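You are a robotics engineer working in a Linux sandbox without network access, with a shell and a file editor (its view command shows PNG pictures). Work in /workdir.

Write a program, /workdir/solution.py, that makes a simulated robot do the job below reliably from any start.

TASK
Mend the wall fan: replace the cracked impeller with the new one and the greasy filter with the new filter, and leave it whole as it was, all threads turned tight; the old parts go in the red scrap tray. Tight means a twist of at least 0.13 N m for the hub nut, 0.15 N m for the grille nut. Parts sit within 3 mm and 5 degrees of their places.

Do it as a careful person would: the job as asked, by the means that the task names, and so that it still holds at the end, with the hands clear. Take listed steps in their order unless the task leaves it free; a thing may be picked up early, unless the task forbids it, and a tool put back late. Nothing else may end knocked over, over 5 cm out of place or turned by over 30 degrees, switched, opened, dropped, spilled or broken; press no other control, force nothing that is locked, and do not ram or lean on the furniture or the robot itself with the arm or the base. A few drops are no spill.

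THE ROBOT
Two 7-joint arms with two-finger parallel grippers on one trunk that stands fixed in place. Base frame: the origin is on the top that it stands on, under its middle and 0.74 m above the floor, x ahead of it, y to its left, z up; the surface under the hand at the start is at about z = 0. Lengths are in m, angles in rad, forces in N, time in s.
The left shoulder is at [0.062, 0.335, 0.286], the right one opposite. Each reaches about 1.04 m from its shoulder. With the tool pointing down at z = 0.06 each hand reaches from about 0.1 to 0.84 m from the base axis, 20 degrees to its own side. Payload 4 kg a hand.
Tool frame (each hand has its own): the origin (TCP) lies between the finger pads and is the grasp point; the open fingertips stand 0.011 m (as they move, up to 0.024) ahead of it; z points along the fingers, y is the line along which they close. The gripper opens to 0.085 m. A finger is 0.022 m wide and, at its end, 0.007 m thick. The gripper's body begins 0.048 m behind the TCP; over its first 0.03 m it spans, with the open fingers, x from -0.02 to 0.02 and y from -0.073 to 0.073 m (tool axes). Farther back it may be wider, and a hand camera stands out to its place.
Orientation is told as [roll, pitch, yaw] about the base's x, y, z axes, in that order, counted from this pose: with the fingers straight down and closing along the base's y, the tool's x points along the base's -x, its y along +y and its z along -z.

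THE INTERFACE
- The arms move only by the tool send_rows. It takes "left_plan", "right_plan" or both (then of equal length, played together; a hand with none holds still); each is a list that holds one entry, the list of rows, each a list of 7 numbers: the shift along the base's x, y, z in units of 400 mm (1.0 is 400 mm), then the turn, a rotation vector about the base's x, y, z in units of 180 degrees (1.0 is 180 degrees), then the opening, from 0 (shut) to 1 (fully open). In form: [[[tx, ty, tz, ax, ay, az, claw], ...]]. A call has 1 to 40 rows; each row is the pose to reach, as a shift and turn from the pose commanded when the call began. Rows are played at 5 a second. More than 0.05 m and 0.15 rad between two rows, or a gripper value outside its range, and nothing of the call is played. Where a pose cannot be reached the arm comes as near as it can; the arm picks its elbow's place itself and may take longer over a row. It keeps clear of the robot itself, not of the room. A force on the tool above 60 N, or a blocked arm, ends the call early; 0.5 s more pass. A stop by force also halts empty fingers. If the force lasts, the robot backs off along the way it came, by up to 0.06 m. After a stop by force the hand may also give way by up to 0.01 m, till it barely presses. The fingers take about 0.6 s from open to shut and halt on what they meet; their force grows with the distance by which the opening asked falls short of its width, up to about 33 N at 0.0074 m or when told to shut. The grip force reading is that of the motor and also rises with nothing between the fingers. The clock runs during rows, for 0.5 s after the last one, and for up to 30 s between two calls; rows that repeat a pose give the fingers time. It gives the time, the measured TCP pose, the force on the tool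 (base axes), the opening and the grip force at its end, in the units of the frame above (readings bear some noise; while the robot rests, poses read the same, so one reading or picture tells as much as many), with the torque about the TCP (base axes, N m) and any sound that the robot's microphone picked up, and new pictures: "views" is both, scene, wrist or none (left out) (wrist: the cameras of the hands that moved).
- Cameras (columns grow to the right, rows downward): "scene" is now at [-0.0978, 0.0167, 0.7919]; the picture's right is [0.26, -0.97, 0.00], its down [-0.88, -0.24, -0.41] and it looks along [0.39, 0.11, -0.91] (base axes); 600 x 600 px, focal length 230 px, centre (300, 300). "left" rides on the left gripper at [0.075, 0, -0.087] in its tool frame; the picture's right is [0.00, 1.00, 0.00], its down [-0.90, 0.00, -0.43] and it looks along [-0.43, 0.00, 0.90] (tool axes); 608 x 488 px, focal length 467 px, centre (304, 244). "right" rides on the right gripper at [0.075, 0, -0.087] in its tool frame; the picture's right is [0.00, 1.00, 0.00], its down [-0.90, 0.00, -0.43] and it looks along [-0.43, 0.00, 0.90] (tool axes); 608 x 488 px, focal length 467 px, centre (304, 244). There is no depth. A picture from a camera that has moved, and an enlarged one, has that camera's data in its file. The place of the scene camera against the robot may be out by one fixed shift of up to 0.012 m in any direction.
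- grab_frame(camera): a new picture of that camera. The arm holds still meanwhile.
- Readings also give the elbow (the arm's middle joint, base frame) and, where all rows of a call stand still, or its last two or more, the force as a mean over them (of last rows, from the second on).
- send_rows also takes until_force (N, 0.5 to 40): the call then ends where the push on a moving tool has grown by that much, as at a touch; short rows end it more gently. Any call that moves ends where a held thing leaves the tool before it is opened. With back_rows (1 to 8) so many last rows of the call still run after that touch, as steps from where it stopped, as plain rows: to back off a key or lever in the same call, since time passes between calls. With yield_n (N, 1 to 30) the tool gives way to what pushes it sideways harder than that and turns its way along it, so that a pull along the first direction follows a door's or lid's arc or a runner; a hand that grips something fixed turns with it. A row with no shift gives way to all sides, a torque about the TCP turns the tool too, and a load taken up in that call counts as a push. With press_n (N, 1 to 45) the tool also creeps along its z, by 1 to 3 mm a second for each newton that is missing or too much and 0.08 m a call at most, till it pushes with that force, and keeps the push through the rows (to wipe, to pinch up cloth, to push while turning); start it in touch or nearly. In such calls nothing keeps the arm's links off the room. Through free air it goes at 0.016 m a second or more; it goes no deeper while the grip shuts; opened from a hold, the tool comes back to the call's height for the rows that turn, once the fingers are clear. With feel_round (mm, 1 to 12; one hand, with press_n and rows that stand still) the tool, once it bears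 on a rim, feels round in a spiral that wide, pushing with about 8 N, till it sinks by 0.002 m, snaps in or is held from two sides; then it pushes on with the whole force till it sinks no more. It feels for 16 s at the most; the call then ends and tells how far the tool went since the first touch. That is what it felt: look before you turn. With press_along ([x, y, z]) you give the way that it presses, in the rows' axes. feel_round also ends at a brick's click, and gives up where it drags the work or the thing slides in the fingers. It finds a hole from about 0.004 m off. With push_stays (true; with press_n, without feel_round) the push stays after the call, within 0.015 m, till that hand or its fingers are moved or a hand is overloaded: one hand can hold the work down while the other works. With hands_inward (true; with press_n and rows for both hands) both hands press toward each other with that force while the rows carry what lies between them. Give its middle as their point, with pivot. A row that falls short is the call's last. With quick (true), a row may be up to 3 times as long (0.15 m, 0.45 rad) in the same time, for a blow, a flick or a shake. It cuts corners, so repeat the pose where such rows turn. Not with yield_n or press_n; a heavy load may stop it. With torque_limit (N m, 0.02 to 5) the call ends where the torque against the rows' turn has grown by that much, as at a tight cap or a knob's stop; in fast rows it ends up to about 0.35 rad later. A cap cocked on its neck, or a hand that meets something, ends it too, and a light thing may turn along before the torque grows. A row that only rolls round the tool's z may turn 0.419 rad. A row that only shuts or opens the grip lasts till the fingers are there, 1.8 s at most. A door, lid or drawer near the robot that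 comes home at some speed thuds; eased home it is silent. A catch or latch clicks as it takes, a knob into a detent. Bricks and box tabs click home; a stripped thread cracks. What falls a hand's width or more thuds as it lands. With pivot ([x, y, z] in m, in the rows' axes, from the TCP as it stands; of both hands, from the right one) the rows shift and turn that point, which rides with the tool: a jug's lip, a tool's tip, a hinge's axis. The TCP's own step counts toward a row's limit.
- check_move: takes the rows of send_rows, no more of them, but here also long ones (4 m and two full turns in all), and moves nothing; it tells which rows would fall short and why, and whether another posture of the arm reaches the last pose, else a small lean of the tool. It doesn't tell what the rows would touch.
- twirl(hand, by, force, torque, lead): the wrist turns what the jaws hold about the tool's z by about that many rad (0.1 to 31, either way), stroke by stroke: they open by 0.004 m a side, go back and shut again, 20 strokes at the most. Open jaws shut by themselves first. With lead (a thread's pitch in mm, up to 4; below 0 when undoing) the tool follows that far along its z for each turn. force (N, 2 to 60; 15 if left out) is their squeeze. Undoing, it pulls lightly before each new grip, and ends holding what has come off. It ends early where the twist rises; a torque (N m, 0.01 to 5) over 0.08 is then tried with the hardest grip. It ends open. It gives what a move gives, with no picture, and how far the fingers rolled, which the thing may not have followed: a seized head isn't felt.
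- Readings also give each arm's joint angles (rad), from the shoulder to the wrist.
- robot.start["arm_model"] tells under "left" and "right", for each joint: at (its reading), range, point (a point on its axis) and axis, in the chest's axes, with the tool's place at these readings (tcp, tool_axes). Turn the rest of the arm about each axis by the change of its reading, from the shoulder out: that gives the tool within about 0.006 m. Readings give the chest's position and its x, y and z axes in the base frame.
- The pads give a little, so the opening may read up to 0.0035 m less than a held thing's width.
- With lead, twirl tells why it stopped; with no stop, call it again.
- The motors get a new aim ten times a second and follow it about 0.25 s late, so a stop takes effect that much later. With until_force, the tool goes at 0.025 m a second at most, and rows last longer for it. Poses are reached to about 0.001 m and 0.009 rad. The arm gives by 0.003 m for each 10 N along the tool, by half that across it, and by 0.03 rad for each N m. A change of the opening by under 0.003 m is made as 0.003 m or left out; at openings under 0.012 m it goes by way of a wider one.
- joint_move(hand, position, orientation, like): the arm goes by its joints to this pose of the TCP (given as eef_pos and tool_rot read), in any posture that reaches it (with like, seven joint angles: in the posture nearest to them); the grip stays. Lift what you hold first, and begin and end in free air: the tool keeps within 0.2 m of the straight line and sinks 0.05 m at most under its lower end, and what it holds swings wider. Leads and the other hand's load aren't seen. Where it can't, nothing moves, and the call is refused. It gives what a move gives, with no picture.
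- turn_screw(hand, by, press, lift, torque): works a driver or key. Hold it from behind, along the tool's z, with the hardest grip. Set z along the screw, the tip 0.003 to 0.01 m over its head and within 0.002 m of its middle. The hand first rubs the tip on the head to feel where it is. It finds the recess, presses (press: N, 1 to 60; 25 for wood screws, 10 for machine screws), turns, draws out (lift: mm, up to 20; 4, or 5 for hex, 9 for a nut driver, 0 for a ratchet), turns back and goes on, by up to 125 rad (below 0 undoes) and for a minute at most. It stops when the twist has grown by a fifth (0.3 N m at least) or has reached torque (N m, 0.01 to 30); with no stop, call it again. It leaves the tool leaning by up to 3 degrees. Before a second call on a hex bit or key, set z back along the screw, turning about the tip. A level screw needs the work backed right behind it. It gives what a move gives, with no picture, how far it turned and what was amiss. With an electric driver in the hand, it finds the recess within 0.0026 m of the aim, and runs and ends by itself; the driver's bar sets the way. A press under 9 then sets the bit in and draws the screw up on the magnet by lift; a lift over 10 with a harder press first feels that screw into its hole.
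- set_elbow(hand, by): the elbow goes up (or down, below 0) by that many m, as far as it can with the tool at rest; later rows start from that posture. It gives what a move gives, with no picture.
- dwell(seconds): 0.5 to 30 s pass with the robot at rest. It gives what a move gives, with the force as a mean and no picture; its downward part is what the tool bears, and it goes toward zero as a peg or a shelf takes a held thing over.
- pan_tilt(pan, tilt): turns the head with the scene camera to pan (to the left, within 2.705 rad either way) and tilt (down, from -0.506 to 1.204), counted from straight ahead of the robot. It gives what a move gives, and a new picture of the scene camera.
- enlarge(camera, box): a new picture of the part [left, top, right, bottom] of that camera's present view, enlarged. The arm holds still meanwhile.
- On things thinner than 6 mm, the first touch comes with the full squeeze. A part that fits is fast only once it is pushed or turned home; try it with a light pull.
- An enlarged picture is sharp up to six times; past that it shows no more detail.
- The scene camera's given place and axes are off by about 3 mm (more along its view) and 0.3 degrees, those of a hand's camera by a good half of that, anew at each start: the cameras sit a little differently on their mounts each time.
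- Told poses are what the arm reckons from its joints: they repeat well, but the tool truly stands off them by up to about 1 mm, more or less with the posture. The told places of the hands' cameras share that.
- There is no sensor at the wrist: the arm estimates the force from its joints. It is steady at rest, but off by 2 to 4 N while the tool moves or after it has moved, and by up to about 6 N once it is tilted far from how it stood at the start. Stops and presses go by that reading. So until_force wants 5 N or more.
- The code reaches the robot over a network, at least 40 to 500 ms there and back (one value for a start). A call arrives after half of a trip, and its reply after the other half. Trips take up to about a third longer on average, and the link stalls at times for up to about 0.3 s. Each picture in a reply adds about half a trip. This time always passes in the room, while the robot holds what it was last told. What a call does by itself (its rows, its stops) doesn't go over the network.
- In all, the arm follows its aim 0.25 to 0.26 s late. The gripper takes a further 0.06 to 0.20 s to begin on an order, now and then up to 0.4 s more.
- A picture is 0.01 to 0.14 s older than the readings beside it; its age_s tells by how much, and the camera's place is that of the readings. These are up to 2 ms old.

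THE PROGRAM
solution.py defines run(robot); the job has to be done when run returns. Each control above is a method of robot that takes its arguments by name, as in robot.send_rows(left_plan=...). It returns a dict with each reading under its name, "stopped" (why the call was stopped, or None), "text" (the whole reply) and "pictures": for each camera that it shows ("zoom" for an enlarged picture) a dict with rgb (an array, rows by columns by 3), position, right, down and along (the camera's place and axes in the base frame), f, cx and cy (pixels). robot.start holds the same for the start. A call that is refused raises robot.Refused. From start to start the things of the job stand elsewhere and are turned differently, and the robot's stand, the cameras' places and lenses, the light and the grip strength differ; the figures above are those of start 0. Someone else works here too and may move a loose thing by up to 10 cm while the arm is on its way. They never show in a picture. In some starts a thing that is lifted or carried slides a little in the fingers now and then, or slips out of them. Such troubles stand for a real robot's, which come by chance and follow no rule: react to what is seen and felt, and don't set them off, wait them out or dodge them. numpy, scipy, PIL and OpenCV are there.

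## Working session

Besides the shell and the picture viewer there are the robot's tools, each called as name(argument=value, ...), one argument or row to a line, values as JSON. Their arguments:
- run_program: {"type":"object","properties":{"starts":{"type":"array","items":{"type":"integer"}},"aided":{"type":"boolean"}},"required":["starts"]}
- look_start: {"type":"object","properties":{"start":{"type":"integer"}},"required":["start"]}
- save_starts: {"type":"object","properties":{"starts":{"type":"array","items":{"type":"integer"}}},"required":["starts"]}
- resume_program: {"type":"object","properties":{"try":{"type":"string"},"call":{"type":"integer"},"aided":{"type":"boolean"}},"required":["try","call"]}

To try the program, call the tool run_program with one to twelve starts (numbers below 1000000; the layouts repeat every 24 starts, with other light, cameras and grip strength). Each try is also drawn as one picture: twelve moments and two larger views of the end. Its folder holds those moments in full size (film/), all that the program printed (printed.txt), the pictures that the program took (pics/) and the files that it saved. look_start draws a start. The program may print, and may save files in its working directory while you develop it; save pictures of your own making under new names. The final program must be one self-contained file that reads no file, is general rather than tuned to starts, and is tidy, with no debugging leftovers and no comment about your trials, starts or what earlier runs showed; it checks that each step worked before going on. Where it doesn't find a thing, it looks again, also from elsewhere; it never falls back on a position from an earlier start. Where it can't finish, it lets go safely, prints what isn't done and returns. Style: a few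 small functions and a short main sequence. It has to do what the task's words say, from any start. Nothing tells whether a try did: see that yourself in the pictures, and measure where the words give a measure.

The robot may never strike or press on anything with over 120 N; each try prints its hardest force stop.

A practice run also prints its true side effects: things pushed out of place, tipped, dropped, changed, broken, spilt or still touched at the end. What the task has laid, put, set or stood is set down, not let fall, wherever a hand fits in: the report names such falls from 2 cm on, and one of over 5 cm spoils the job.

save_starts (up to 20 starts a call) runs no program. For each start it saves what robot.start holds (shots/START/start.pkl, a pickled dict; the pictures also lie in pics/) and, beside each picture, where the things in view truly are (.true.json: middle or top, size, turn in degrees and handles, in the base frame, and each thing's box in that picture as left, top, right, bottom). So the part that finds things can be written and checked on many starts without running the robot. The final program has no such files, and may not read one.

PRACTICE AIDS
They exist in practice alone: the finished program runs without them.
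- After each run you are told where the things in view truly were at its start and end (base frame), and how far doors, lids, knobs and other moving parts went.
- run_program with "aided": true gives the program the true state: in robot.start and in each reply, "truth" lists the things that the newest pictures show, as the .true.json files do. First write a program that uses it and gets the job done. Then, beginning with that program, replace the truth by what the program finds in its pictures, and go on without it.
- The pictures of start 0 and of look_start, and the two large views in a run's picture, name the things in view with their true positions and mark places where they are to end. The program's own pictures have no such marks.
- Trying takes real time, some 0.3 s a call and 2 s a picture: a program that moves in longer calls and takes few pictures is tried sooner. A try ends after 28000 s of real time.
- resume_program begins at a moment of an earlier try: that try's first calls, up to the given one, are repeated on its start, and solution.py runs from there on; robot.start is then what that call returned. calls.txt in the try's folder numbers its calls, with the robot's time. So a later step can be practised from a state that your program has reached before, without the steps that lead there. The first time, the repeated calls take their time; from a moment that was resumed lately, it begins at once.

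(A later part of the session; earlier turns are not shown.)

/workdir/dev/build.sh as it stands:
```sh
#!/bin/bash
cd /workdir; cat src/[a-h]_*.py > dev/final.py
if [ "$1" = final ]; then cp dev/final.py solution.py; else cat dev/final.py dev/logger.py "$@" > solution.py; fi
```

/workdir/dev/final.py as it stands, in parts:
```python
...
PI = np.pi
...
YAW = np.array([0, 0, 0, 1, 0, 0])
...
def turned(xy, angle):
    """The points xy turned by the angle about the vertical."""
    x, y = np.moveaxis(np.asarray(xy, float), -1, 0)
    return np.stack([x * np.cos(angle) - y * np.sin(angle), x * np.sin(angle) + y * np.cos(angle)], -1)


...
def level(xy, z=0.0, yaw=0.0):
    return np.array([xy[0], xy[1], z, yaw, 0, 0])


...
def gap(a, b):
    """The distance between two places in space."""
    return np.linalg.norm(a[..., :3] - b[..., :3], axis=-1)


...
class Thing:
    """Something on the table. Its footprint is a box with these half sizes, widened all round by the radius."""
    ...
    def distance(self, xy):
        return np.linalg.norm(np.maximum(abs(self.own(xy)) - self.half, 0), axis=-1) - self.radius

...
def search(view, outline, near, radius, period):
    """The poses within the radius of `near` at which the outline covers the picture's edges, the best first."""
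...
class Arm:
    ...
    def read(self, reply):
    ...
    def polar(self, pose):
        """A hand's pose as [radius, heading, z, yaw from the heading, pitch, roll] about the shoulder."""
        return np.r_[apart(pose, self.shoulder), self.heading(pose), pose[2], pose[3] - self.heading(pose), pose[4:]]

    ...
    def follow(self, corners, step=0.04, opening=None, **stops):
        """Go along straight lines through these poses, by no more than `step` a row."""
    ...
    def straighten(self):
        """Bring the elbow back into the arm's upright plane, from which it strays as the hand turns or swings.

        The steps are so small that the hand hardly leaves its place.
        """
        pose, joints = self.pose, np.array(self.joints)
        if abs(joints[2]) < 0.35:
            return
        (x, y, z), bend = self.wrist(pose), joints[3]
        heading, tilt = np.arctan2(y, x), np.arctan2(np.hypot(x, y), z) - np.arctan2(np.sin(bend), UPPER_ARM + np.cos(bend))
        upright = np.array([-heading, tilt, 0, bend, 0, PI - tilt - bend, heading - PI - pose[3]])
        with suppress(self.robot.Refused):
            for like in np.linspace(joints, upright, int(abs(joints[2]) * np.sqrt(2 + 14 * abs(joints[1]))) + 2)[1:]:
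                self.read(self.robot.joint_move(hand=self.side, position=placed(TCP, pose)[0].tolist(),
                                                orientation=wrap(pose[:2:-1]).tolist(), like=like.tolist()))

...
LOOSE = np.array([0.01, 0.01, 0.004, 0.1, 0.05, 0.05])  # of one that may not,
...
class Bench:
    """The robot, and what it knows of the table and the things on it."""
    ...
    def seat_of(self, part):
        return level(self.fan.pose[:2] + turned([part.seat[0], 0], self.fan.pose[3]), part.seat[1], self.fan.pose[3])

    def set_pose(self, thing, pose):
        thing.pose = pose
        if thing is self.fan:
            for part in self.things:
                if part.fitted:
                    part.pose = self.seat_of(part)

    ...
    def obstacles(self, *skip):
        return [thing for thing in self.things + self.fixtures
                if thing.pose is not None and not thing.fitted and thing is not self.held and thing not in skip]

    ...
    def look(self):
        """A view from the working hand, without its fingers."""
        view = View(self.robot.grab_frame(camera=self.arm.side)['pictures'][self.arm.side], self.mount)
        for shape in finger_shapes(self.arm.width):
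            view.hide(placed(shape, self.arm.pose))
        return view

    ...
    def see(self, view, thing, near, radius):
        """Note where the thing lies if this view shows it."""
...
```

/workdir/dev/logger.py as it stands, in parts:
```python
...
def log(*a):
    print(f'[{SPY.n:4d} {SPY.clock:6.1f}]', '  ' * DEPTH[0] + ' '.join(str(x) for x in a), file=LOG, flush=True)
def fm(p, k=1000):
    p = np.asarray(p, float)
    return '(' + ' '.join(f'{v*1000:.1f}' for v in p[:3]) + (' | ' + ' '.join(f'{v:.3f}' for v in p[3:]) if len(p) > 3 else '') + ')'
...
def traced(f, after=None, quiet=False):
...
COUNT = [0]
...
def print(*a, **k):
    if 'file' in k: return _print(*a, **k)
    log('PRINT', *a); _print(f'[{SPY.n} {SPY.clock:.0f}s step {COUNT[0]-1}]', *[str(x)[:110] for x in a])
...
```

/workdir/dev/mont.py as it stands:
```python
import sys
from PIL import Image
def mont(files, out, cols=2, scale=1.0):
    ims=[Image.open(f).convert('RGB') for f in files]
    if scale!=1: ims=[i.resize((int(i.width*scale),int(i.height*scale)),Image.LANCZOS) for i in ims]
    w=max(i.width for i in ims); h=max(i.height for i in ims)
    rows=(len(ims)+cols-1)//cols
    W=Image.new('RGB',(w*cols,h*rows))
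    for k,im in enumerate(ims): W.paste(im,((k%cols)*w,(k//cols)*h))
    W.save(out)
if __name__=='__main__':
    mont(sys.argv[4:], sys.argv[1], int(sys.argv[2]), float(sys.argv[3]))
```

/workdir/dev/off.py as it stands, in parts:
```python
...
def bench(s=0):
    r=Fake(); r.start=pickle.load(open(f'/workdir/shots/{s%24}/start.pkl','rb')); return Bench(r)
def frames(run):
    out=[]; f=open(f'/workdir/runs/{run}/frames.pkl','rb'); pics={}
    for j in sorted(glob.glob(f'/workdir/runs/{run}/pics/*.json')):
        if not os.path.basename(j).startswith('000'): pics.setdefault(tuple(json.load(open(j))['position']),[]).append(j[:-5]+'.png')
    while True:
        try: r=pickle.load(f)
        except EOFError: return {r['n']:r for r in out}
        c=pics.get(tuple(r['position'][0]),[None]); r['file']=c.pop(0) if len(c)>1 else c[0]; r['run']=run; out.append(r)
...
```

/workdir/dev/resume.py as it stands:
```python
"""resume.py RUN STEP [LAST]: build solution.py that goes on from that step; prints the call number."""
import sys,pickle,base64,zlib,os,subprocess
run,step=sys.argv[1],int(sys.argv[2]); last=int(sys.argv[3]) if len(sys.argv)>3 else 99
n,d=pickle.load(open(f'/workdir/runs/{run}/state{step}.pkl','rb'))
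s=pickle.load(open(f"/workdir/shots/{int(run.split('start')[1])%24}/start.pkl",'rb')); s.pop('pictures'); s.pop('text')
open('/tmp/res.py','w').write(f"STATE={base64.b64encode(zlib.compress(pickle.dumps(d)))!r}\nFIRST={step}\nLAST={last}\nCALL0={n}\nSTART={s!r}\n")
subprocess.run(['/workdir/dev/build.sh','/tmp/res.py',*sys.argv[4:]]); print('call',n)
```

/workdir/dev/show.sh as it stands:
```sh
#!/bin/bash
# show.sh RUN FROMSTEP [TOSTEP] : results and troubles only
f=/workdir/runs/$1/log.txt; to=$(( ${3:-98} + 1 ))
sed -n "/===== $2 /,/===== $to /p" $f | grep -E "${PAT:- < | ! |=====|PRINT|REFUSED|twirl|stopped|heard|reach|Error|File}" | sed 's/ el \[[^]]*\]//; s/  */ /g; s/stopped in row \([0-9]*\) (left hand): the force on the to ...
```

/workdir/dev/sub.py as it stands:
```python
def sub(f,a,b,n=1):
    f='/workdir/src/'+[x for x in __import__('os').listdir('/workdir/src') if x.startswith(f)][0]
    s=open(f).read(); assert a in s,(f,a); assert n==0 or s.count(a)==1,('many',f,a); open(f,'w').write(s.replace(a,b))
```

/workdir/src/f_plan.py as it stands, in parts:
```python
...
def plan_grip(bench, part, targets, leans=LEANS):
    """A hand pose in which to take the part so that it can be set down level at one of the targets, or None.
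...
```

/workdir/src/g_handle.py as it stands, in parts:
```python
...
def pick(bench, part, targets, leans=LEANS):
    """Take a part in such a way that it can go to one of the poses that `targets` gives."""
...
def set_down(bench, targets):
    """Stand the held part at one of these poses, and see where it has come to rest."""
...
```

```bash
cd /workdir && cat > /tmp/s.py <<'EOF'
import glob,re,numpy as np
R={}
for f in sorted(glob.glob('runs/0[3-6]*/log.txt')):
    L=open(f).read().split('\n')
    for i,l in enumerate(L):
        if '< sits_right' in l:
            m=re.search(r'spot (.*) z([\d.]+) r0.008 \[(.*?)\] \((\S+) (\S+) (\S+) \| (\S+) (\S+) (\S+)\)',L[i-1]); fa=re.search(r'see fan True.*?\((\S+) (\S+) (\S+) \| (\S+)',L[i-2])
            if not m: print(f,L[i-1][:120]); continue
            if not fa: continue
            p=np.array([float(m[k]) for k in (4,5,6)]); F=np.array([float(fa[k]) for k in (1,2,3,4)])
            d=p[:2]-F[:2]; u=np.array([np.cos(F[3]),np.sin(F[3])])*74*(m[1]=='grille nut'); d=min(np.linalg.norm(d-u),np.linalg.norm(d+u))
            R.setdefault(m[1],[]).append((d,p[2]-1000*float(m[2]),max(abs(float(m[8])),abs(float(m[9]))),'True' in l))
            if 'False' in l: print(f,m[1],np.round(R[m[1]][-1],2))
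for k,v in R.items():
    v=np.array(v); print(k,len(v),'xy',np.round(np.percentile(v[:,0],[50,90,99,100]),1),'z',np.round(np.percentile(v[:,1],[0,1,10,50,90,99,100]),1),'tilt',np.round(np.percentile(v[:,2],[50,99,100]),3))
EOF
python3 /tmp/s.py; grep -n "grab_frame" runs/067_start112/calls.txt | wc -l
```

```text
runs/068_start116/log.txt grille nut [ 1.63 -1.7   0.    0.  ]
new impeller 21 xy [0.6 0.8 0.8 0.8] z [0.  0.  0.2 0.3 0.7 1.  1. ] tilt [0.003 0.005 0.005]
hub nut 20 xy [0.4 0.7 1.  1. ] z [-0.4 -0.4 -0.3  0.2  0.7  1.   1. ] tilt [0. 0. 0.]
new filter 20 xy [0.7 1.3 1.9 2. ] z [0.4 0.4 0.5 1.  1.4 1.4 1.4] tilt [0.002 0.006 0.007]
grille 20 xy [0.  0.1 0.1 0.1] z [-0.5 -0.5 -0.4 -0.2  0.   0.1  0.1] tilt [0.002 0.006 0.006]
grille nut 43 xy [0.8 1.2 1.5 1.6] z [-1.7 -1.4 -0.7  0.   0.7  1.   1. ] tilt [0. 0. 0.]
94
```

```bash
cd /workdir && for s in 112 119; do echo == $s; awk '{print $4}' runs/067_start$s/calls.txt | sed 's/send_rows/./; s/grab_frame/G/; s/joint_move/j/; s/twirl/T/' | tr -d '\n' | fold -w 200; echo; ls runs/067_start$s/pics/*.png | wc -l; done; head -3 runs/067_start119/calls.txt
python3 - <<'EOF'
import glob,json,numpy as np
for s in (112,119):
    calls=[l.split() for l in open(f'/workdir/runs/067_start{s}/calls.txt') if l[0].isdigit()]
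    G=[i for i,c in enumerate(calls) if c[-1]=='grab_frame']; pics=[p for p in sorted(glob.glob(f'/workdir/runs/067_start{s}/pics/*.png')) if '/000' not in p]
    print(s,len(G),len(pics))
    for k,i in enumerate(G):
        if any(c[-1]=='twirl' for c in calls[max(i-6,0):i]) and not any(c[-1]=='grab_frame' for c in calls[i-3:i]): print(' ',calls[i][:2],pics[k].split('/')[-1], pics[k+1].split('/')[-1])
EOF
```

```text
== 112
...j.GG..jj.jjG.G...G.G..G....G.G.G.jG.jG.G...G.T.T.T.T.T.T.T.T.T.T.T.G...jjG....G.G...G.T.T.T.T.T.T.T.T.T.T.T.G.j..G....G.G...G.G...G.....G..G..jjG...G.G....jjG....G.G.j.G...G.T.T.T.T.T.T.T.T.T.T.T.G
....G....G...jG..jjG...G.G...jjG....G.G.j.G...G.G...G....G..jjG...G.G...j.G.....T.T.T.T.T.T.T.T.T.T.T.jG..G.G...G.G..G....G.G.G...G.G...jjG....G.G...G.G...G.....T.T.T.T.T.T.T.T.T.T.T.jjG...G...G.T.T.T
.T.T.T.T.T.T.T.T.G...G....G.G...G.G..G.....T.T.T.T.T.T.T.T.T.T.T.jjG.jjG...G.G..jjG.....T.T.T.T.T.T.T.T.T.T.T.G.G.G...G.G..G....G..jj.jj
97
== 119
...jj.jjGpan_tiltpan_tiltG..jj.jG.jG...G.G..G....G.G.G.G.jG.G...G.T.T.T.T.T.T.T.T.T.T.T.G....G....G.G...G.T.T.T.T.T.T.T.T.T.T.T.G.j..G....G.jjG...G.G...G....G..jG..jG...G.G....jjG....G.G..jjG...G.T.T.
T.T.T.T.T.T.T.T.T.G.j..jjG....G...jG..jG...G.G....jjG....G.G.j.jjjG...G.G...G....G..G...G.G...j.G.....T.T.T.T.T.T.T.T.T.T.T.jjG...G...G.T.T.T.T.T.T.T.T.T.T.T.G.j..jjG....G.G...G.G...jjG.....T.T.T.T.T.
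T.T.T.T.T.T.jjG..G.G...G.G..G....G.G.G...G.G..G....G.G...G.G..jjjj.G.....T.T.T.T.T.T.T.T.T.T.T.jjjG..jjG...G.G..G.....G.....T.T.T.T.T.T.T.T.T.T.T.G.G.G...G.G..G....G.j.j.j
100
1 3.5 s send_rows
2 4.6 s send_rows
3 7.8 s send_rows
112 94 94
  ['71', '306.4'] 097_left.png 103_left.png
  ['112', '529.7'] 146_left.png 152_left.png
  ['200', '872.9'] 243_left.png 248_left.png
  ['304', '1226.0'] 353_left.png 356_left.png
  ['386', '1524.4'] 439_left.png 443_left.png
  ['418', '1737.5'] 474_left.png 478_left.png
  ['422', '1746.1'] 478_left.png 483_left.png
  ['468', '1966.5'] 526_left.png 530_left.png
  ['511', '2186.4'] 571_left.png 573_left.png
119 95 97
  ['75', '287.8'] 058_left.png 064_left.png
  ['115', '498.2'] 112_left.png 116_left.png
  ['205', '812.6'] 212_left.png 217_left.png
  ['313', '1141.5'] 320_left.png 326_left.png
  ['345', '1346.5'] 364_left.png 368_left.png
  ['401', '1576.7'] 415_left.png 421_left.png
  ['485', '1861.1'] 499_left.png 508_left.png
  ['533', '2074.8'] 555_left.png 561_left.png
```

```bash
cd /workdir && a=$(ls runs/067_start119/pics/*.png | awk -F/ '$4>="326" {print}' | sed -n '2,4p'); b=$(ls runs/067_start112/pics/*.png | awk -F/ '$4>="439" {print}' | sed -n '1,3p'); echo $a $b; python3 dev/mont.py /tmp/m.png 3 0.8 $a $b
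```

```text
runs/067_start119/pics/359_left.png runs/067_start119/pics/364_left.png runs/067_start119/pics/368_left.png runs/067_start112/pics/439_left.png runs/067_start112/pics/443_left.png runs/067_start112/pics/447_left.png
```

View /tmp/m.png

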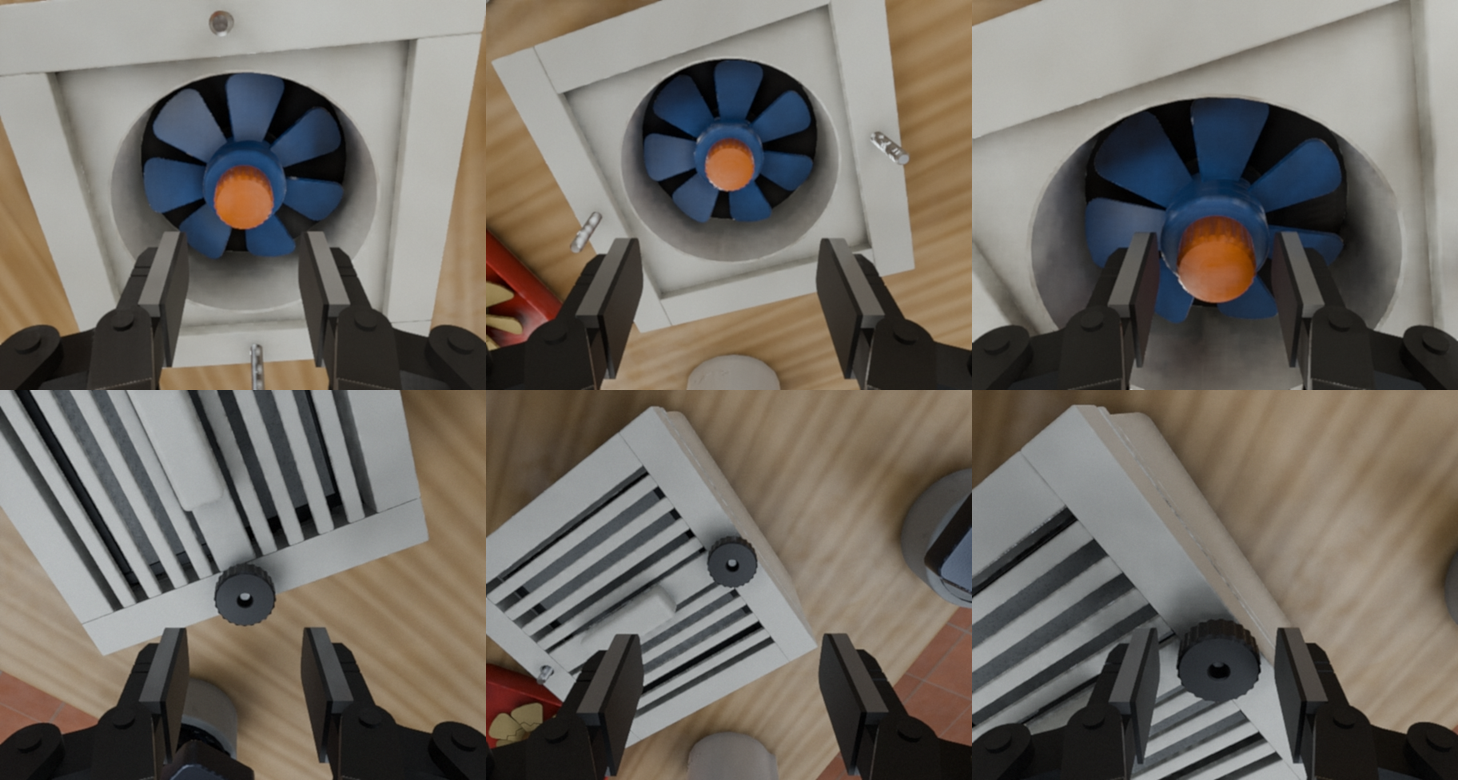

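```bash
cd /workdir && python3 - <<'EOF'
import sys; sys.path.insert(0,'dev')
from sub import sub
sub('g','''    """Look whether a part lies in its place in the fan."""
    view = bench.look()
    bench.see(view, bench.fan, bench.fan.pose, 0.02)
    seat = bench.seat_of(part)
    pose = bench.spot(view, part, seat, 0.008, LOOSE * (0.05, 0.05, 1, 1, 1, 1) if part.pitch else LOOSE)
    within = 0.0018 if part.pitch else 0.0028
    return pose is not None and gap(pose, seat) < within and abs(pose[4:]).max() < 0.05
''','''    """Look, if need be from a second side, whether a part lies in its place in the fan."""
    arm, within = bench.arm, 0.0018 if part.pitch else 0.0028
    for turn in (0, -1.5 * np.sign(arm.polar(arm.pose)[3] + PI)):
        if turn:
            arm.follow([arm.pose + YAW * turn])
        view = bench.look()
        bench.see(view, bench.fan, bench.fan.pose, 0.02)
        seat = bench.seat_of(part)
        pose = bench.spot(view, part, seat, 0.008, LOOSE * (0.05, 0.05, 1, 1, 1, 1) if part.pitch else LOOSE)
        if pose is not None and gap(pose, seat) < within and abs(pose[4:]).max() < 0.05:
            return True
    return False
''')
EOF
cat > dev/beside.py <<'EOF'
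# stage the nut of this step beside the fan where it has no grip, and make the first look at every seat fail
_put_on0, _plan_slide0, _spot0 = put_on, plan_slide, Bench.spot
STAGED, BLIND = set(), [False]
def stage(bench, nut):
    global plan_slide
    fan, was, rng = bench.fan, nut.pose, np.random.default_rng()
    for k in range(60):
        target = level(fan.pose[:2] + turned([0.085 + 0.018, rng.uniform(-0.08, 0.08)], fan.pose[3] + rng.integers(4) * PI / 2))
        if min(o.distance(target) for o in bench.obstacles(nut)) < 0.016: continue
        nut.pose = target; shift = None
        if plan_grip(bench, nut, [target]) is None:
            shift = _plan_slide0(bench, nut)
        nut.pose = was
        if shift is not None and min(fan.distance(was - s * shift) for s in np.linspace(0, 1, 9)) > 0.05:
            p = fan.pose; bench.set_pose(fan, p + 1.1 * shift); ok = plan_grip(bench, nut, [target]) is not None; bench.set_pose(fan, p)
            if ok: break
    else: return print('no staging')
    print('stage', fm(target), 'shift', fm(shift)); p = fan.pose
    def slide(s):
        global plan_slide
        plan_slide = lambda *a: s
        ghost = Thing('ghost', (0, 0), 0.01, 0.01, pose=level(fan.pose[:2] + turned([0.1, 0], fan.pose[3])))
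        f = globals()['find']; globals()['find'] = lambda b, t: t is ghost or f(b, t)
        try: slide_fan_from(bench, ghost)
        finally: plan_slide = _plan_slide0; globals()['find'] = f
    home = bench.home
    slide(1.1 * shift); pick(bench, nut, lambda: [target]); set_down(bench, [target]); slide(level(p - fan.pose)); bench.home = home
    print('staged; gap', round(1000 * fan.distance(nut.pose)))
def spot(b, view, thing, near, radius, *a):
    if radius == 0.008 and BLIND[0]:
        BLIND[0] = False; return None
    return _spot0(b, view, thing, near, radius, *a)
Bench.spot = spot
def put_on(bench, part):
    if part.pitch and COUNT[0] not in STAGED:
        STAGED.add(COUNT[0]); stage(bench, part)
    BLIND[0] = True
    _put_on0(bench, part)
slide_fan_from = traced(slide_fan_from)
EOF
for L in 3 17 22 9 1; do ls -d runs/0[3-6]*/state10.pkl | awk -F'start|/' -v L=$L '$3%24==L {print $2"start"$3}' | tail -1; done
python3 dev/resume.py $(ls -d runs/0[3-6]*/state10.pkl | awk -F'start|/' '$3%24==3 {print $2"start"$3}' | tail -1) 10 99 dev/beside.py
```

```text
060_start75
033_start41
060_start81
060_start73
call 260Traceback (most recent call last):
  File "<stdin>", line 3, in <module>
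  File "/workdir/dev/sub.py", line 3, in sub
    s=open(f).read(); assert a in s,(f,a); assert n==0 or s.count(a)==1,('many',f,a); open(f,'w').write(s.replace(a,b))
                             ^^^^^^
AssertionError: ('/workdir/src/g_handle.py', '    """Look whether a part lies in its place in the fan."""\n    view = bench.look()\n    bench.see(view, bench.fan, bench.fan.pose, 0.02)\n    seat = bench.seat_of(part)\n    pose = bench.spot(view, part, seat, 0.008, LOOSE * (0.05, 0.05, 1, 1, 1, 1) if part.pitch else LOOSE)\n    within = 0.0018 if part.pitch else 0.0028\n    return pose is not None and gap(pose, seat) < within and abs(pose[4:]).max() < 0.05\n')
```

```bash
cd /workdir && python3 - <<'EOF'
import sys; sys.path.insert(0,'dev')
from sub import sub
sub('h','''    """Look whether a part lies in its place in the fan."""
    view = bench.look()
    bench.see(view, bench.fan, bench.fan.pose, 0.02)
    seat = bench.seat_of(part)
    pose = bench.spot(view, part, seat, 0.008, LOOSE * (0.05, 0.05, 1, 1, 1, 1) if part.pitch else LOOSE)
    within = 0.0018 if part.pitch else 0.0028
    return pose is not None and gap(pose, seat) < within and abs(pose[4:]).max() < 0.05
''','''    """Look, if need be from a second side, whether a part lies in its place in the fan."""
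    arm, within = bench.arm, 0.0018 if part.pitch else 0.0028
    for turn in (0, -1.5 * np.sign(arm.polar(arm.pose)[3] + PI)):
        if turn:
            arm.follow([arm.pose + YAW * turn])
        view = bench.look()
        bench.see(view, bench.fan, bench.fan.pose, 0.02)
        seat = bench.seat_of(part)
        pose = bench.spot(view, part, seat, 0.008, LOOSE * (0.05, 0.05, 1, 1, 1, 1) if part.pitch else LOOSE)
        if pose is not None and gap(pose, seat) < within and abs(pose[4:]).max() < 0.05:
            return True
    return False
''')
EOF
python3 dev/resume.py 060_start75 10 99 dev/beside.py
```

```text
call 260
```

resume_program(
  try="060_start75",
  call=260,
  aided=true,
)

```text
start 75: the program ran to its end; ended at 2095 s after 508 calls; force stops 0; side effects: none; picture: runs/069_start75/film.png
truly, at the start (base frame, m): fan housing middle [0.141, 0.156, 0.055], turned -96.0 degrees; new impeller middle [0.337, 0.191, 0.012], turned 75.0 degrees; new filter middle [0.254, -0.167, 0.011], turned -129.0 degrees; fan grille middle [0.141, 0.156, 0.097], turned -96.0 degrees; grille nut middle [0.148, 0.23, 0.107], turned -96.0 degrees; grille nut middle [0.133, 0.083, 0.107], turned -96.0 degrees; greasy filter middle [0.141, 0.156, 0.083], turned -96.0 degrees; red scrap tray top [0.26, 0.44, 0.004], turned -90.0 degrees; leaflet middle [0.542, 0.166, 0.133], turned -88.0 degrees; red scrap tray middle [0.26, 0.44, 0.013], turned -90.0 degrees
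truly, at the end (base frame, m): fan housing middle [0.143, 0.157, 0.055], turned -96.0 degrees; new filter middle [0.144, 0.158, 0.083], turned -96.0 degrees; fan grille middle [0.142, 0.157, 0.097], turned -96.0 degrees; grille nut middle [0.15, 0.231, 0.107], turned 13.0 degrees; grille nut middle [0.135, 0.083, 0.107], turned 134.0 degrees; cracked impeller middle [0.261, 0.376, 0.016], turned 15.0 degrees; greasy filter middle [0.259, 0.504, 0.015], turned 0.0 degrees; red scrap tray top [0.26, 0.44, 0.004], turned -90.0 degrees
[260 888s step 10] stage (81.7 71.8 0.0 | 0.000 0.000 0.000) shift (51.3 26.6 0.0 | 0.000 0.000 0.000)
[302 956s step 10] staged; gap 23
[319 979s step 10] Trouble: there is no way to grip the hub nut
[457 1326s step 13] stage (182.2 154.5 0.0 | 0.000 0.000 0.000) shift (-56.8 -74.1 0.0 | 0.000 0.000 0.000)
[501 1407s step 13] staged; gap 19
[578 1529s step 13] Trouble: the grille nut does not go into its place
[627 1735s step 14] stage (247.2 104.6 0.0 | 0.000 0.000 0.000) shift (0.4 -33.6 0.0 | 0.000 0.000 0.000)
[673 1815s step 14] staged; gap 21
[768 2095s step 16] The fan is mended.
```

```bash
cd /workdir; grep -v '\. \(join\|send_\)' runs/069_start75/log.txt | awk -F'[][ ]+' '$2>=302 && $2<=350' | grep -v "see fan\|> find\|spot_fallen\|> travel" | sed 's/  */ /g; s/ 0.000 0.000)/)/g; s/ [0-9.]*s$//' | cut -c1-150; echo; W=165 dev/show.sh 069_start75 13 13 | awk -F'[][ ]+' '$2>=501 && $2<=596' | grep -v "spot_fallen\|see fan" | cut -c1-150
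```

```text
[ 302 956.2] PRINT staged; gap 23
[ 302 956.2] > fetch hub nut
[ 302 956.2] > set_upright hub nut
[ 302 956.2] > pick hub nut 
[ 303 956.2] < see hub nut True r0.12 [0.59, 0.0, 0.0, 0.0] (81.0 71.4 -1.4 | -2.347) ERR (-1.0 -1.6 -1.4) yaw -0.0 tilt 0
[ 303 956.2] > slide_fan_from hub nut
[ 303 956.2] > approach new impeller 
[ 306 959.4] < spot new impeller z0.028 r0.006 [0.88] (192.7 54.8 28.1 | 1.499) ERR (-1.3 -2.2 0.1) yaw 0.5 tilt 0
[ 306 959.4] < see new impeller True r0.12 [] (192.7 54.8 28.1 | 1.499) ERR (-1.3 -2.2 0.1) yaw 0.5 tilt 0
[ 309 966.6] < lower goal (192.7 54.8 46.1 | -4.925) height 0.1
[ 310 966.6] < spot new impeller z0.028 r0.005 [0.77] (192.5 55.6 28.1 | 1.502) ERR (-1.5 -1.4 0.1) yaw 0.6 tilt 0
[ 316 973.9] < see hub nut False r0.12 [0.0, 0.0, 0.0, 0.0] None
[ 316 973.9] > hover (81.0 71.4 -1.4 | -2.347) 0.26 -2
[ 316 973.9] ! travel Trouble('there is no clear way for the hand')
[ 316 973.9] ! hover Trouble('there is no clear way for the hand')
[ 316 973.9] > hover (81.0 71.4 -1.4 | -2.347) 0.26 -4.6
[ 316 973.9] ! travel Trouble('there is no clear way for the hand')
[ 316 973.9] ! hover Trouble('there is no clear way for the hand')
[ 316 973.9] > hover (82.4 36.0 0.0 | -1.500) 0.26 -3.142
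[ 316 973.9] ! travel Trouble('there is no clear way for the hand')
[ 316 973.9] ! hover Trouble('there is no clear way for the hand')
[ 316 973.9] > hover (169.9 55.6 0.0 | -1.200) 0.26 -3.142
[ 319 978.8] < see hub nut True r0.25 [1.0, 0.0, 0.0, 0.0] (81.0 71.3 -1.6 | -2.347) ERR (-1.0 -1.7 -1.6) yaw -0.0 tilt 0
[ 319 978.8] > approach hub nut 
[ 319 978.8] ! approach Trouble('there is no way to grip the hub nut')
[ 319 978.8] ! pick Trouble('there is no way to grip the hub nut')
[ 319 978.8] ! fetch Trouble('there is no way to grip the hub nut')
[ 319 978.8] PRINT Trouble: there is no way to grip the hub nut
[ 319 978.8] > let_go 
[ 321 980.9] > fetch hub nut
[ 321 980.9] > set_upright hub nut
[ 321 980.9] > pick hub nut 
[ 322 980.9] < see hub nut True r0.12 [] (81.5 71.0 -1.0 | -2.347) ERR (-0.5 -2.0 -1.0) yaw -0.0 tilt 0
[ 322 980.9] > slide_fan_from hub nut
[ 322 980.9] > approach new impeller 
[ 324 984.6] < spot new impeller z0.028 r0.006 [0.88] (238.0 64.7 27.9 | 1.496) ERR (-1.0 -1.3 -0.1) yaw 0.3 tilt 0
[ 324 984.6] < see new impeller True r0.12 [] (238.0 64.7 27.9 | 1.496) ERR (-1.0 -1.3 -0.1) yaw 0.3 tilt 0
[ 327 991.8] < lower goal (238.0 64.7 45.9 | -4.142) height -0.4
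[ 328 991.8] < spot new impeller z0.028 r0.005 [0.76] (237.5 65.1 28.4 | 1.500) ERR (-1.5 -0.9 0.4) yaw 0.5 tilt 0
[ 334 998.8] < see hub nut True r0.12 [] (90.4 62.4 1.8 | -1.632) ERR (8.4 -10.6 1.8) yaw 116.5 tilt 0
[ 334 998.8] > approach hub nut 
[ 338 1009.6] < see hub nut True r0.12 [] (80.7 71.4 0.1 | -1.632) ERR (-1.3 -1.6 0.1) yaw 0.0 tilt 0
[ 341 1019.1] < lower goal (86.4 71.6 8.3 | -6.254 0.160 0.000) height 0.5
[ 342 1019.1] < spot hub nut z0.000 r0.005 [1.0] (81.4 72.0 -0.7 | -1.632) ERR (-0.6 -1.0 -0.7) yaw 0.0 tilt 0
[ 342 1019.1] > take_hold hub nut
[ 344 1020.5] < measure_hold hub nut [0.0, 1.0, 1.0] (81.1 71.7 0.2 | -1.632 -0.000 0.000) ERR (-0.9 -0.3 0.2) yaw 0.0 tilt 0 off (-4.0 0.0 -9.3)
[ 344 1020.5] > lift 
[ 345 1021.9] > set_down 
[ 347 1027.4] < measure_hold hub nut [1.0, 1.0, 1.0] (120.6 -85.6 14.2 | -1.246 -0.003 -0.003) ERR (-0.4 -0.6 0.2) yaw 0.0 tilt 0 off (-4.5 0.3 -9.7)
[ 349 1030.8] < lower goal (126.8 -82.6 8.9 | -5.864 0.154 0.001) height 0.1
[ 349 1030.8] > release 

[ 501 1407.1] PRINT staged; gap 19
[ 502 1407.1] < see grille nut False r0.12 [0.3, 0.28, 0.24, 0.23] None
[ 504 1412.2] < see grille nut True r0.25 [0.95, 0.31, 0.2, 0.18] (182.5 153.7 2.3 | 3.033) ERR (0.5 -0.3 2.3) yaw 0.0 tilt 0
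[ 506 1416.9] < spot grille z0.079 r0.006 [0.98] (264.2 61.8 78.5 | 1.743) ERR (-0.8 -1.2 -0.5) yaw -0.1 tilt 0
[ 506 1416.9] < see grille True r0.12 [] (264.2 61.8 78.5 | 1.743) ERR (-0.8 -1.2 -0.5) yaw -0.1 tilt 0
[ 509 1424.5] < lower goal (264.2 61.8 104.5 | -4.540) height -0.6
[ 510 1424.5] < spot grille z0.078 r0.005 [0.96] (264.1 62.2 79.1 | 1.745) ERR (-0.9 -0.8 0.1) yaw -0.0 tilt 0
[ 516 1434.3] < see grille nut True r0.12 [0.65, 0.42, 0.28, 0.18] (181.5 153.1 -1.1 | 3.033) ERR (-0.5 -0.9 -1.1) yaw 0.0 tilt 0
[ 518 1443.6] < see grille nut True r0.12 [1.0, 0.0, 0.0, 0.0] (182.4 154.3 1.9 | 3.033) ERR (0.4 0.3 1.9) yaw 0.0 tilt 0
[ 521 1457.1] < lower goal (188.1 156.0 10.9 | -2.845 -0.240 0.000) height -0.1
[ 522 1457.1] < spot grille nut z0.002 r0.005 [0.98] (182.8 153.8 0.6 | 3.033) ERR (0.8 -0.2 0.6) yaw 0.0 tilt 0
[ 524 1458.3] < measure_hold grille nut [0.87, 0.87] (181.2 153.9 -0.4 | 3.033) ERR (-0.8 -1.1 -0.4) yaw 0.0 tilt 0 off (4.4 0.3 -12.4)
[ 528 1463.4] < measure_hold grille nut [0.89, 0.86, 0.89] (301.3 214.5 14.0 | 2.907 -0.002 -0.001) ERR (-0.7 -0.5 0.0) yaw 0.0 tilt 0 off (4.5 0.0 -1
[ 530 1467.0] . send_ left_=10 until=7 (312.4 218.3 30.2 | -2.976 -0.238 0.009) f [-0.4, 0.7, -1.5] tz 0.1 w 0.0269 touch 9
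[ 530 1467.0] < lower goal (308.4 216.5 11.0 | -2.971 -0.236 0.005) height -0.3
[ 533 1469.6] < see grille nut True r0.12 [1.0, 0.16, 0.15, 0.13] (302.1 215.7 0.8 | 2.901) ERR (0.1 -0.3 0.8) yaw 0.0 tilt 0
[ 535 1471.4] < see grille nut True r0.12 [1.0, 0.17, 0.16, 0.0] (302.3 215.8 1.5 | 2.901) ERR (0.3 -0.2 1.5) yaw 0.0 tilt 0
[ 538 1478.0] < lower goal (302.3 215.8 8.0 | -3.288) height -0.3
[ 539 1478.0] < spot grille nut z0.002 r0.005 [1.0] (301.8 215.3 1.0 | 2.901) ERR (-0.2 -0.7 1.0) yaw 0.0 tilt 0
[ 541 1479.6] < measure_hold grille nut [1.0, 1.0, 0.94] (301.8 215.0 1.3 | 2.901 -0.000 0.000) ERR (-0.2 -1.0 1.3) yaw -0.0 tilt 0 off (0.2 0.7 -6.6)
[ 545 1487.6] < measure_hold grille nut [1.0, 1.0, 0.94] (224.5 -79.7 138.8 | 4.102 0.005 0.001) ERR (-0.5 -0.7 0.8) yaw 0.0 tilt 0 off (0.6 0.0 -6.7)
[ 547 1491.9] . send_ left_=13 until=7 (225.2 -78.8 137.0 | -2.095 -0.003 0.008) f [0.9, 0.7, -0.7] tz 0.02 w 0.0263 touch 10
[ 547 1491.9] < lower goal (225.3 -79.0 111.8 | -2.094 -0.003 0.002) height 5.2
[ 551 1494.6] < measure_hold grille nut [1.0, 1.0, 0.91] (225.3 -79.6 140.2 | 4.095 -0.001 -0.006) ERR (0.3 -0.6 1.2) yaw 0.0 tilt 0 off (0.7 0.1 -6.8
[ 553 1499.0] . send_ left_=13 until=7 (225.5 -78.2 136.3 | -2.094 -0.004 0.011) f [-0.5, 0.1, -1.4] tz 0.02 w 0.0263 touch 10
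[ 553 1499.0] < lower goal (225.3 -79.1 111.9 | -2.094 -0.003 0.002) height 4.4
[ 557 1501.7] < measure_hold grille nut [1.0, 1.0, 1.0] (224.6 -79.5 139.7 | 4.095 -0.000 -0.004) ERR (-0.3 -0.5 0.7) yaw -0.0 tilt 0 off (0.8 0.3 -6.
[ 559 1506.2] . send_ left_=13 until=7 (226.7 -78.7 136.4 | -2.095 0.002 0.005) f [-0.2, -0.1, -2.5] tz 0.07 w 0.0263 touch 11
[ 559 1506.2] < lower goal (226.7 -78.8 112.0 | -2.094 -0.003 0.002) height 4.4
[ 563 1509.0] < measure_hold grille nut [1.0, 1.0, 0.97] (224.4 -79.2 140.7 | 4.094 -0.002 -0.002) ERR (0.5 -0.2 0.7) yaw -0.0 tilt 0 off (0.6 0.2 -7.
[ 565 1513.5] . send_ left_=13 until=7 (225.5 -78.1 136.6 | -2.095 -0.005 0.012) f [0.8, -0.4, -1.7] tz -0.02 w 0.0263 touch 11
[ 565 1513.5] < lower goal (225.4 -77.6 112.1 | -2.094 -0.003 0.002) height 4.5
[ 569 1516.3] < measure_hold grille nut [1.0, 1.0, 0.97] (225.2 -79.1 140.1 | 4.095 -0.002 -0.002) ERR (0.2 -1.1 1.1) yaw -0.0 tilt 1 off (0.6 -0.0 -7
[ 571 1520.6] . send_ left_=13 until=7 (224.8 -78.5 136.1 | -2.095 0.004 0.007) f [2.5, 0.7, -0.5] tz 0.03 w 0.0263 touch 11
[ 571 1520.6] < lower goal (223.7 -78.8 112.2 | -2.094 -0.003 0.002) height 3.9
[ 575 1523.3] < measure_hold grille nut [1.0, 1.0, 1.0] (224.2 -79.4 139.8 | 4.095 -0.002 -0.002) ERR (0.2 -1.4 0.8) yaw -0.0 tilt 1 off (1.1 -0.0 -7.
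[ 577 1527.6] . send_ left_=13 until=7 (224.5 -79.7 137.1 | -2.094 0.002 0.007) f [0.0, 0.2, 0.0] tz 0.15 w 0.0263 touch 10
[ 577 1527.6] < lower goal (225.1 -79.8 112.3 | -2.094 -0.003 0.002) height 4.8
[ 578 1528.6] ! lower_into_seat Trouble('the grille nut does not go into its place')
[ 578 1528.6] PRINT Trouble: the grille nut does not go into its place
[ 581 1534.2] < measure_hold grille nut [1.0, 1.0, 0.97] (401.6 -165.8 14.5 | 2.390 -0.002 -0.004) ERR (-0.4 -0.8 0.5) yaw 0.0 tilt 1 off (0.5 0.9 -7.
[ 583 1537.7] . send_ left_=10 until=7 (402.5 -165.2 28.0 | 2.484 0.003 0.004) f [-0.7, -0.9, 0.1] tz 0.09 w 0.0263 touch 10
[ 583 1537.7] < lower goal (402.1 -164.4 7.3 | -3.802 -0.003 0.002) height 0.7
[ 586 1540.3] < see grille nut True r0.12 [] (402.3 -166.4 2.0 | 2.390) ERR (0.3 -1.4 2.0) yaw -0.0 tilt 0
[ 588 1543.1] < see grille nut True r0.12 [] (402.1 -166.1 1.5 | 2.390) ERR (0.1 -1.1 1.5) yaw -0.0 tilt 0
[ 591 1551.2] < lower goal (402.1 -166.1 8.0 | -3.802) height 0.2
[ 592 1551.2] < spot grille nut z0.002 r0.005 [1.0] (401.9 -166.1 0.9 | 2.390) ERR (-0.1 -1.1 0.9) yaw -0.0 tilt 0
[ 594 1552.6] < measure_hold grille nut [0.96, 0.96] (401.1 -166.1 -0.0 | 2.390) ERR (-0.9 -1.1 -0.0) yaw -0.0 tilt 0 off (0.4 0.8 -8.5)
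```

```bash
cd /workdir && W=165 dev/show.sh 069_start75 13 13 | awk -F'[][ ]+' '($2>=545 && $2<=577) || ($2>=596 && $2<=627)' | grep "see fan\|lower goal\|twirl\|measure" | cut -c1-140 | awk 'NR<=3 || !/measure/' | head -28; cat > /tmp/s.py <<'EOF'
exec(open('/workdir/dev/off.py').read())
for run,ns in (('069_start75',(456,501,516,545,575,598,600,627,673,700,720)),('068_start116',(395,404,440,539,567))):
    F=frames(run)
    for n in ns:
        r=F[min(F,key=lambda k:abs(k-n))]; print(run,r['n'],[(t['name'][4:],t['centre'][:2],t['yaw']) for t in r['truth'] if t['name'] in('fan housing','fan grille') and 'centre' in t],[t['centre'] for t in r['truth'] if t['name']=='grille nut' and t['centre'][2]>0.09])
EOF
python3 /tmp/s.py
```

```text
[ 545 1487.6] < measure_hold grille nut [1.0, 1.0, 0.94] (224.5 -79.7 138.8 | 4.102 0.005 0.001) ERR (-0.5 -0.7 0.8) yaw 0.0 tilt 0 off (0.6
[ 545 1487.6] < see fan True r0.11 [0.97, 0.59, 0.5, 0.43] (212.1 -6.7 0.4 | 1.747) ERR (-0.9 -1.7 0.4) yaw 0.1 tilt 0
[ 547 1491.9] < lower goal (225.3 -79.0 111.8 | -2.094 -0.003 0.002) height 5.2
[ 551 1494.6] < see fan True r0.11 [0.95, 0.63, 0.5, 0.44] (212.1 -7.0 0.4 | 1.747) ERR (-0.9 -2.0 0.4) yaw 0.1 tilt 0
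[ 553 1499.0] < lower goal (225.3 -79.1 111.9 | -2.094 -0.003 0.002) height 4.4
[ 557 1501.7] < see fan True r0.11 [0.96, 0.6, 0.46, 0.43] (212.3 -6.8 0.5 | 1.747) ERR (-0.7 -1.8 0.5) yaw 0.1 tilt 0
[ 559 1506.2] < lower goal (226.7 -78.8 112.0 | -2.094 -0.003 0.002) height 4.4
[ 563 1509.0] < see fan True r0.11 [0.97, 0.59, 0.48, 0.43] (212.2 -6.7 0.3 | 1.748) ERR (-0.8 -1.7 0.3) yaw 0.1 tilt 0
[ 565 1513.5] < lower goal (225.4 -77.6 112.1 | -2.094 -0.003 0.002) height 4.5
[ 569 1516.3] < see fan True r0.11 [0.94, 0.59, 0.48, 0.42] (211.8 -6.5 0.5 | 1.745) ERR (-1.2 -1.5 0.5) yaw -0.0 tilt 0
[ 571 1520.6] < lower goal (223.7 -78.8 112.2 | -2.094 -0.003 0.002) height 3.9
[ 575 1523.3] < see fan True r0.11 [0.95, 0.63, 0.5, 0.44] (211.8 -6.6 0.4 | 1.745) ERR (-1.2 -1.6 0.4) yaw -0.0 tilt 0
[ 577 1527.6] < lower goal (225.1 -79.8 112.3 | -2.094 -0.003 0.002) height 4.8
[ 597 1558.2] < see fan True r0.11 [0.97, 0.62, 0.47, 0.44] (212.0 -6.6 0.4 | 1.746) ERR (-1.0 -1.6 0.4) yaw 0.0 tilt 0
[ 599 1563.0] < lower goal (225.2 -78.5 113.7 | -2.096 -0.000 0.000) height -0.6
[ 603 1586.0] . twirl by=3.6 lead=1.0 force=15 torqu=0.22 (225.6 -78.9 130.7 | 0.152 -0.003 0.003) f [0.6, 0.7, -0.9] tz 0.03 w 0.0403 finge
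[ 605 1600.0] . twirl by=3.6 lead=1.0 force=15 torqu=0.22 (224.5 -79.1 129.7 | 0.143 0.002 -0.002) f [-0.6, 0.0, -1.8] tz 0.04 w 0.0395 fing
[ 607 1614.0] . twirl by=3.6 lead=1.0 force=15 torqu=0.22 (224.9 -78.9 129.2 | 0.147 0.000 -0.003) f [0.6, 0.1, -1.6] tz 0.0 w 0.0395 finger
[ 609 1627.9] . twirl by=3.6 lead=1.0 force=15 torqu=0.22 (225.2 -78.8 128.7 | 0.148 -0.002 -0.002) f [0.7, -0.1, -1.8] tz 0.08 w 0.0395 fin
[ 611 1641.8] . twirl by=3.6 lead=1.0 force=15 torqu=0.22 (225.6 -79.0 127.6 | 0.150 -0.001 0.002) f [-0.2, 0.4, -1.0] tz -0.03 w 0.0395 fin
[ 613 1655.7] . twirl by=3.6 lead=1.0 force=15 torqu=0.22 (224.9 -79.1 128.1 | 0.145 0.001 0.000) f [0.7, -0.5, -1.5] tz -0.02 w 0.0395 fing
[ 615 1669.6] . twirl by=3.6 lead=1.0 force=15 torqu=0.22 (225.5 -78.8 126.5 | 0.143) f [0.5, -0.7, -1.2] tz 0.1 w 0.0403 fingers rolled: 3.
[ 617 1683.6] . twirl by=3.6 lead=1.0 force=15 torqu=0.22 (224.7 -79.2 126.6 | 0.147) f [0.3, -0.6, -1.1] tz 0.01 w 0.0395 fingers rolled: 3
[ 619 1697.5] . twirl by=3.6 lead=1.0 force=15 torqu=0.22 (225.7 -78.7 126.4 | 0.150 -0.002 -0.002) f [0.1, -0.4, -1.1] tz 0.03 w 0.0403 fin
[ 621 1715.2] . twirl by=3.6 lead=1.0 force=15 torqu=0.22 (225.6 -78.7 124.7 | -2.733 0.005 0.004) f [0.2, 0.4, -1.3] tz -0.05 w 0.0392 fing
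[ 623 1730.6] . twirl by=2 lead=1.0 force=15 torqu=0.22 (225.3 -78.6 125.5 | -2.559 -0.004 0.002) f [-0.2, -0.3, -1.4] tz 0.03 w 0.0403 fing
[ 625 1731.8] < see fan True r0.02 [0.91] (211.4 -6.8 0.4 | 1.741) ERR (-0.6 -0.8 0.4) yaw -0.3 tilt 0
[ 627 1735.2] < see fan True r0.02 [0.92] (210.8 -6.2 -0.6 | 1.743) ERR (-1.2 -0.2 -0.6) yaw -0.1 tilt 0
069_start75 455 [('housing', [0.269, 0.066], -81.0), ('grille', [0.268, 0.065], -81.0)] []
069_start75 501 [('housing', [0.264, 0.062], -80.0), ('grille', [0.265, 0.063], -80.0)] []
069_start75 516 [('housing', [0.213, -0.005], -80.0), ('grille', [0.213, -0.006], -80.0)] []
069_start75 545 [('housing', [0.213, -0.005], -80.0), ('grille', [0.213, -0.006], -80.0)] [[0.225, -0.079, 0.146]]
069_start75 575 [('housing', [0.213, -0.005], -80.0), ('grille', [0.212, -0.006], -80.0)] [[0.224, -0.078, 0.147]]
069_start75 597 [('housing', [0.213, -0.005], -80.0), ('grille', [0.212, -0.006], -80.0)] [[0.224, -0.077, 0.149]]
069_start75 597 [('housing', [0.213, -0.005], -80.0), ('grille', [0.212, -0.006], -80.0)] [[0.224, -0.077, 0.149]]
069_start75 627 [('housing', [0.212, -0.006], -80.0), ('grille', [0.212, -0.006], -80.0)] [[0.225, -0.079, 0.107]]
069_start75 673 [('housing', [0.211, -0.008], -80.0), ('grille', [0.21, -0.009], -80.0)] [[0.223, -0.081, 0.107]]
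069_start75 700 [('housing', [0.211, -0.008], -80.0), ('grille', [0.21, -0.009], -80.0)] [[0.223, -0.081, 0.107]]
069_start75 709 [('housing', [0.21, -0.008], -80.0), ('grille', [0.21, -0.009], -80.0)] [[0.197, 0.064, 0.147], [0.223, -0.081, 0.107]]
068_start116 395 [('housing', [0.211, 0.053], -59.0), ('grille', [0.21, 0.053], -59.0)] []
068_start116 404 [('housing', [0.236, 0.066], -59.0), ('grille', [0.237, 0.066], -59.0)] []
068_start116 449 [('housing', [0.235, 0.067], -59.0), ('grille', [0.236, 0.067], -59.0)] [[0.197, 0.131, 0.107]]
068_start116 539 [('housing', [0.235, 0.067], -59.0), ('grille', [0.236, 0.067], -59.0)] [[0.197, 0.131, 0.107], [0.274, 0.004, 0.147]]
068_start116 567 [('housing', [0.234, 0.067], -59.0), ('grille', [0.235, 0.067], -59.0)] [[0.197, 0.131, 0.107], [0.272, 0.003, 0.107]]
```

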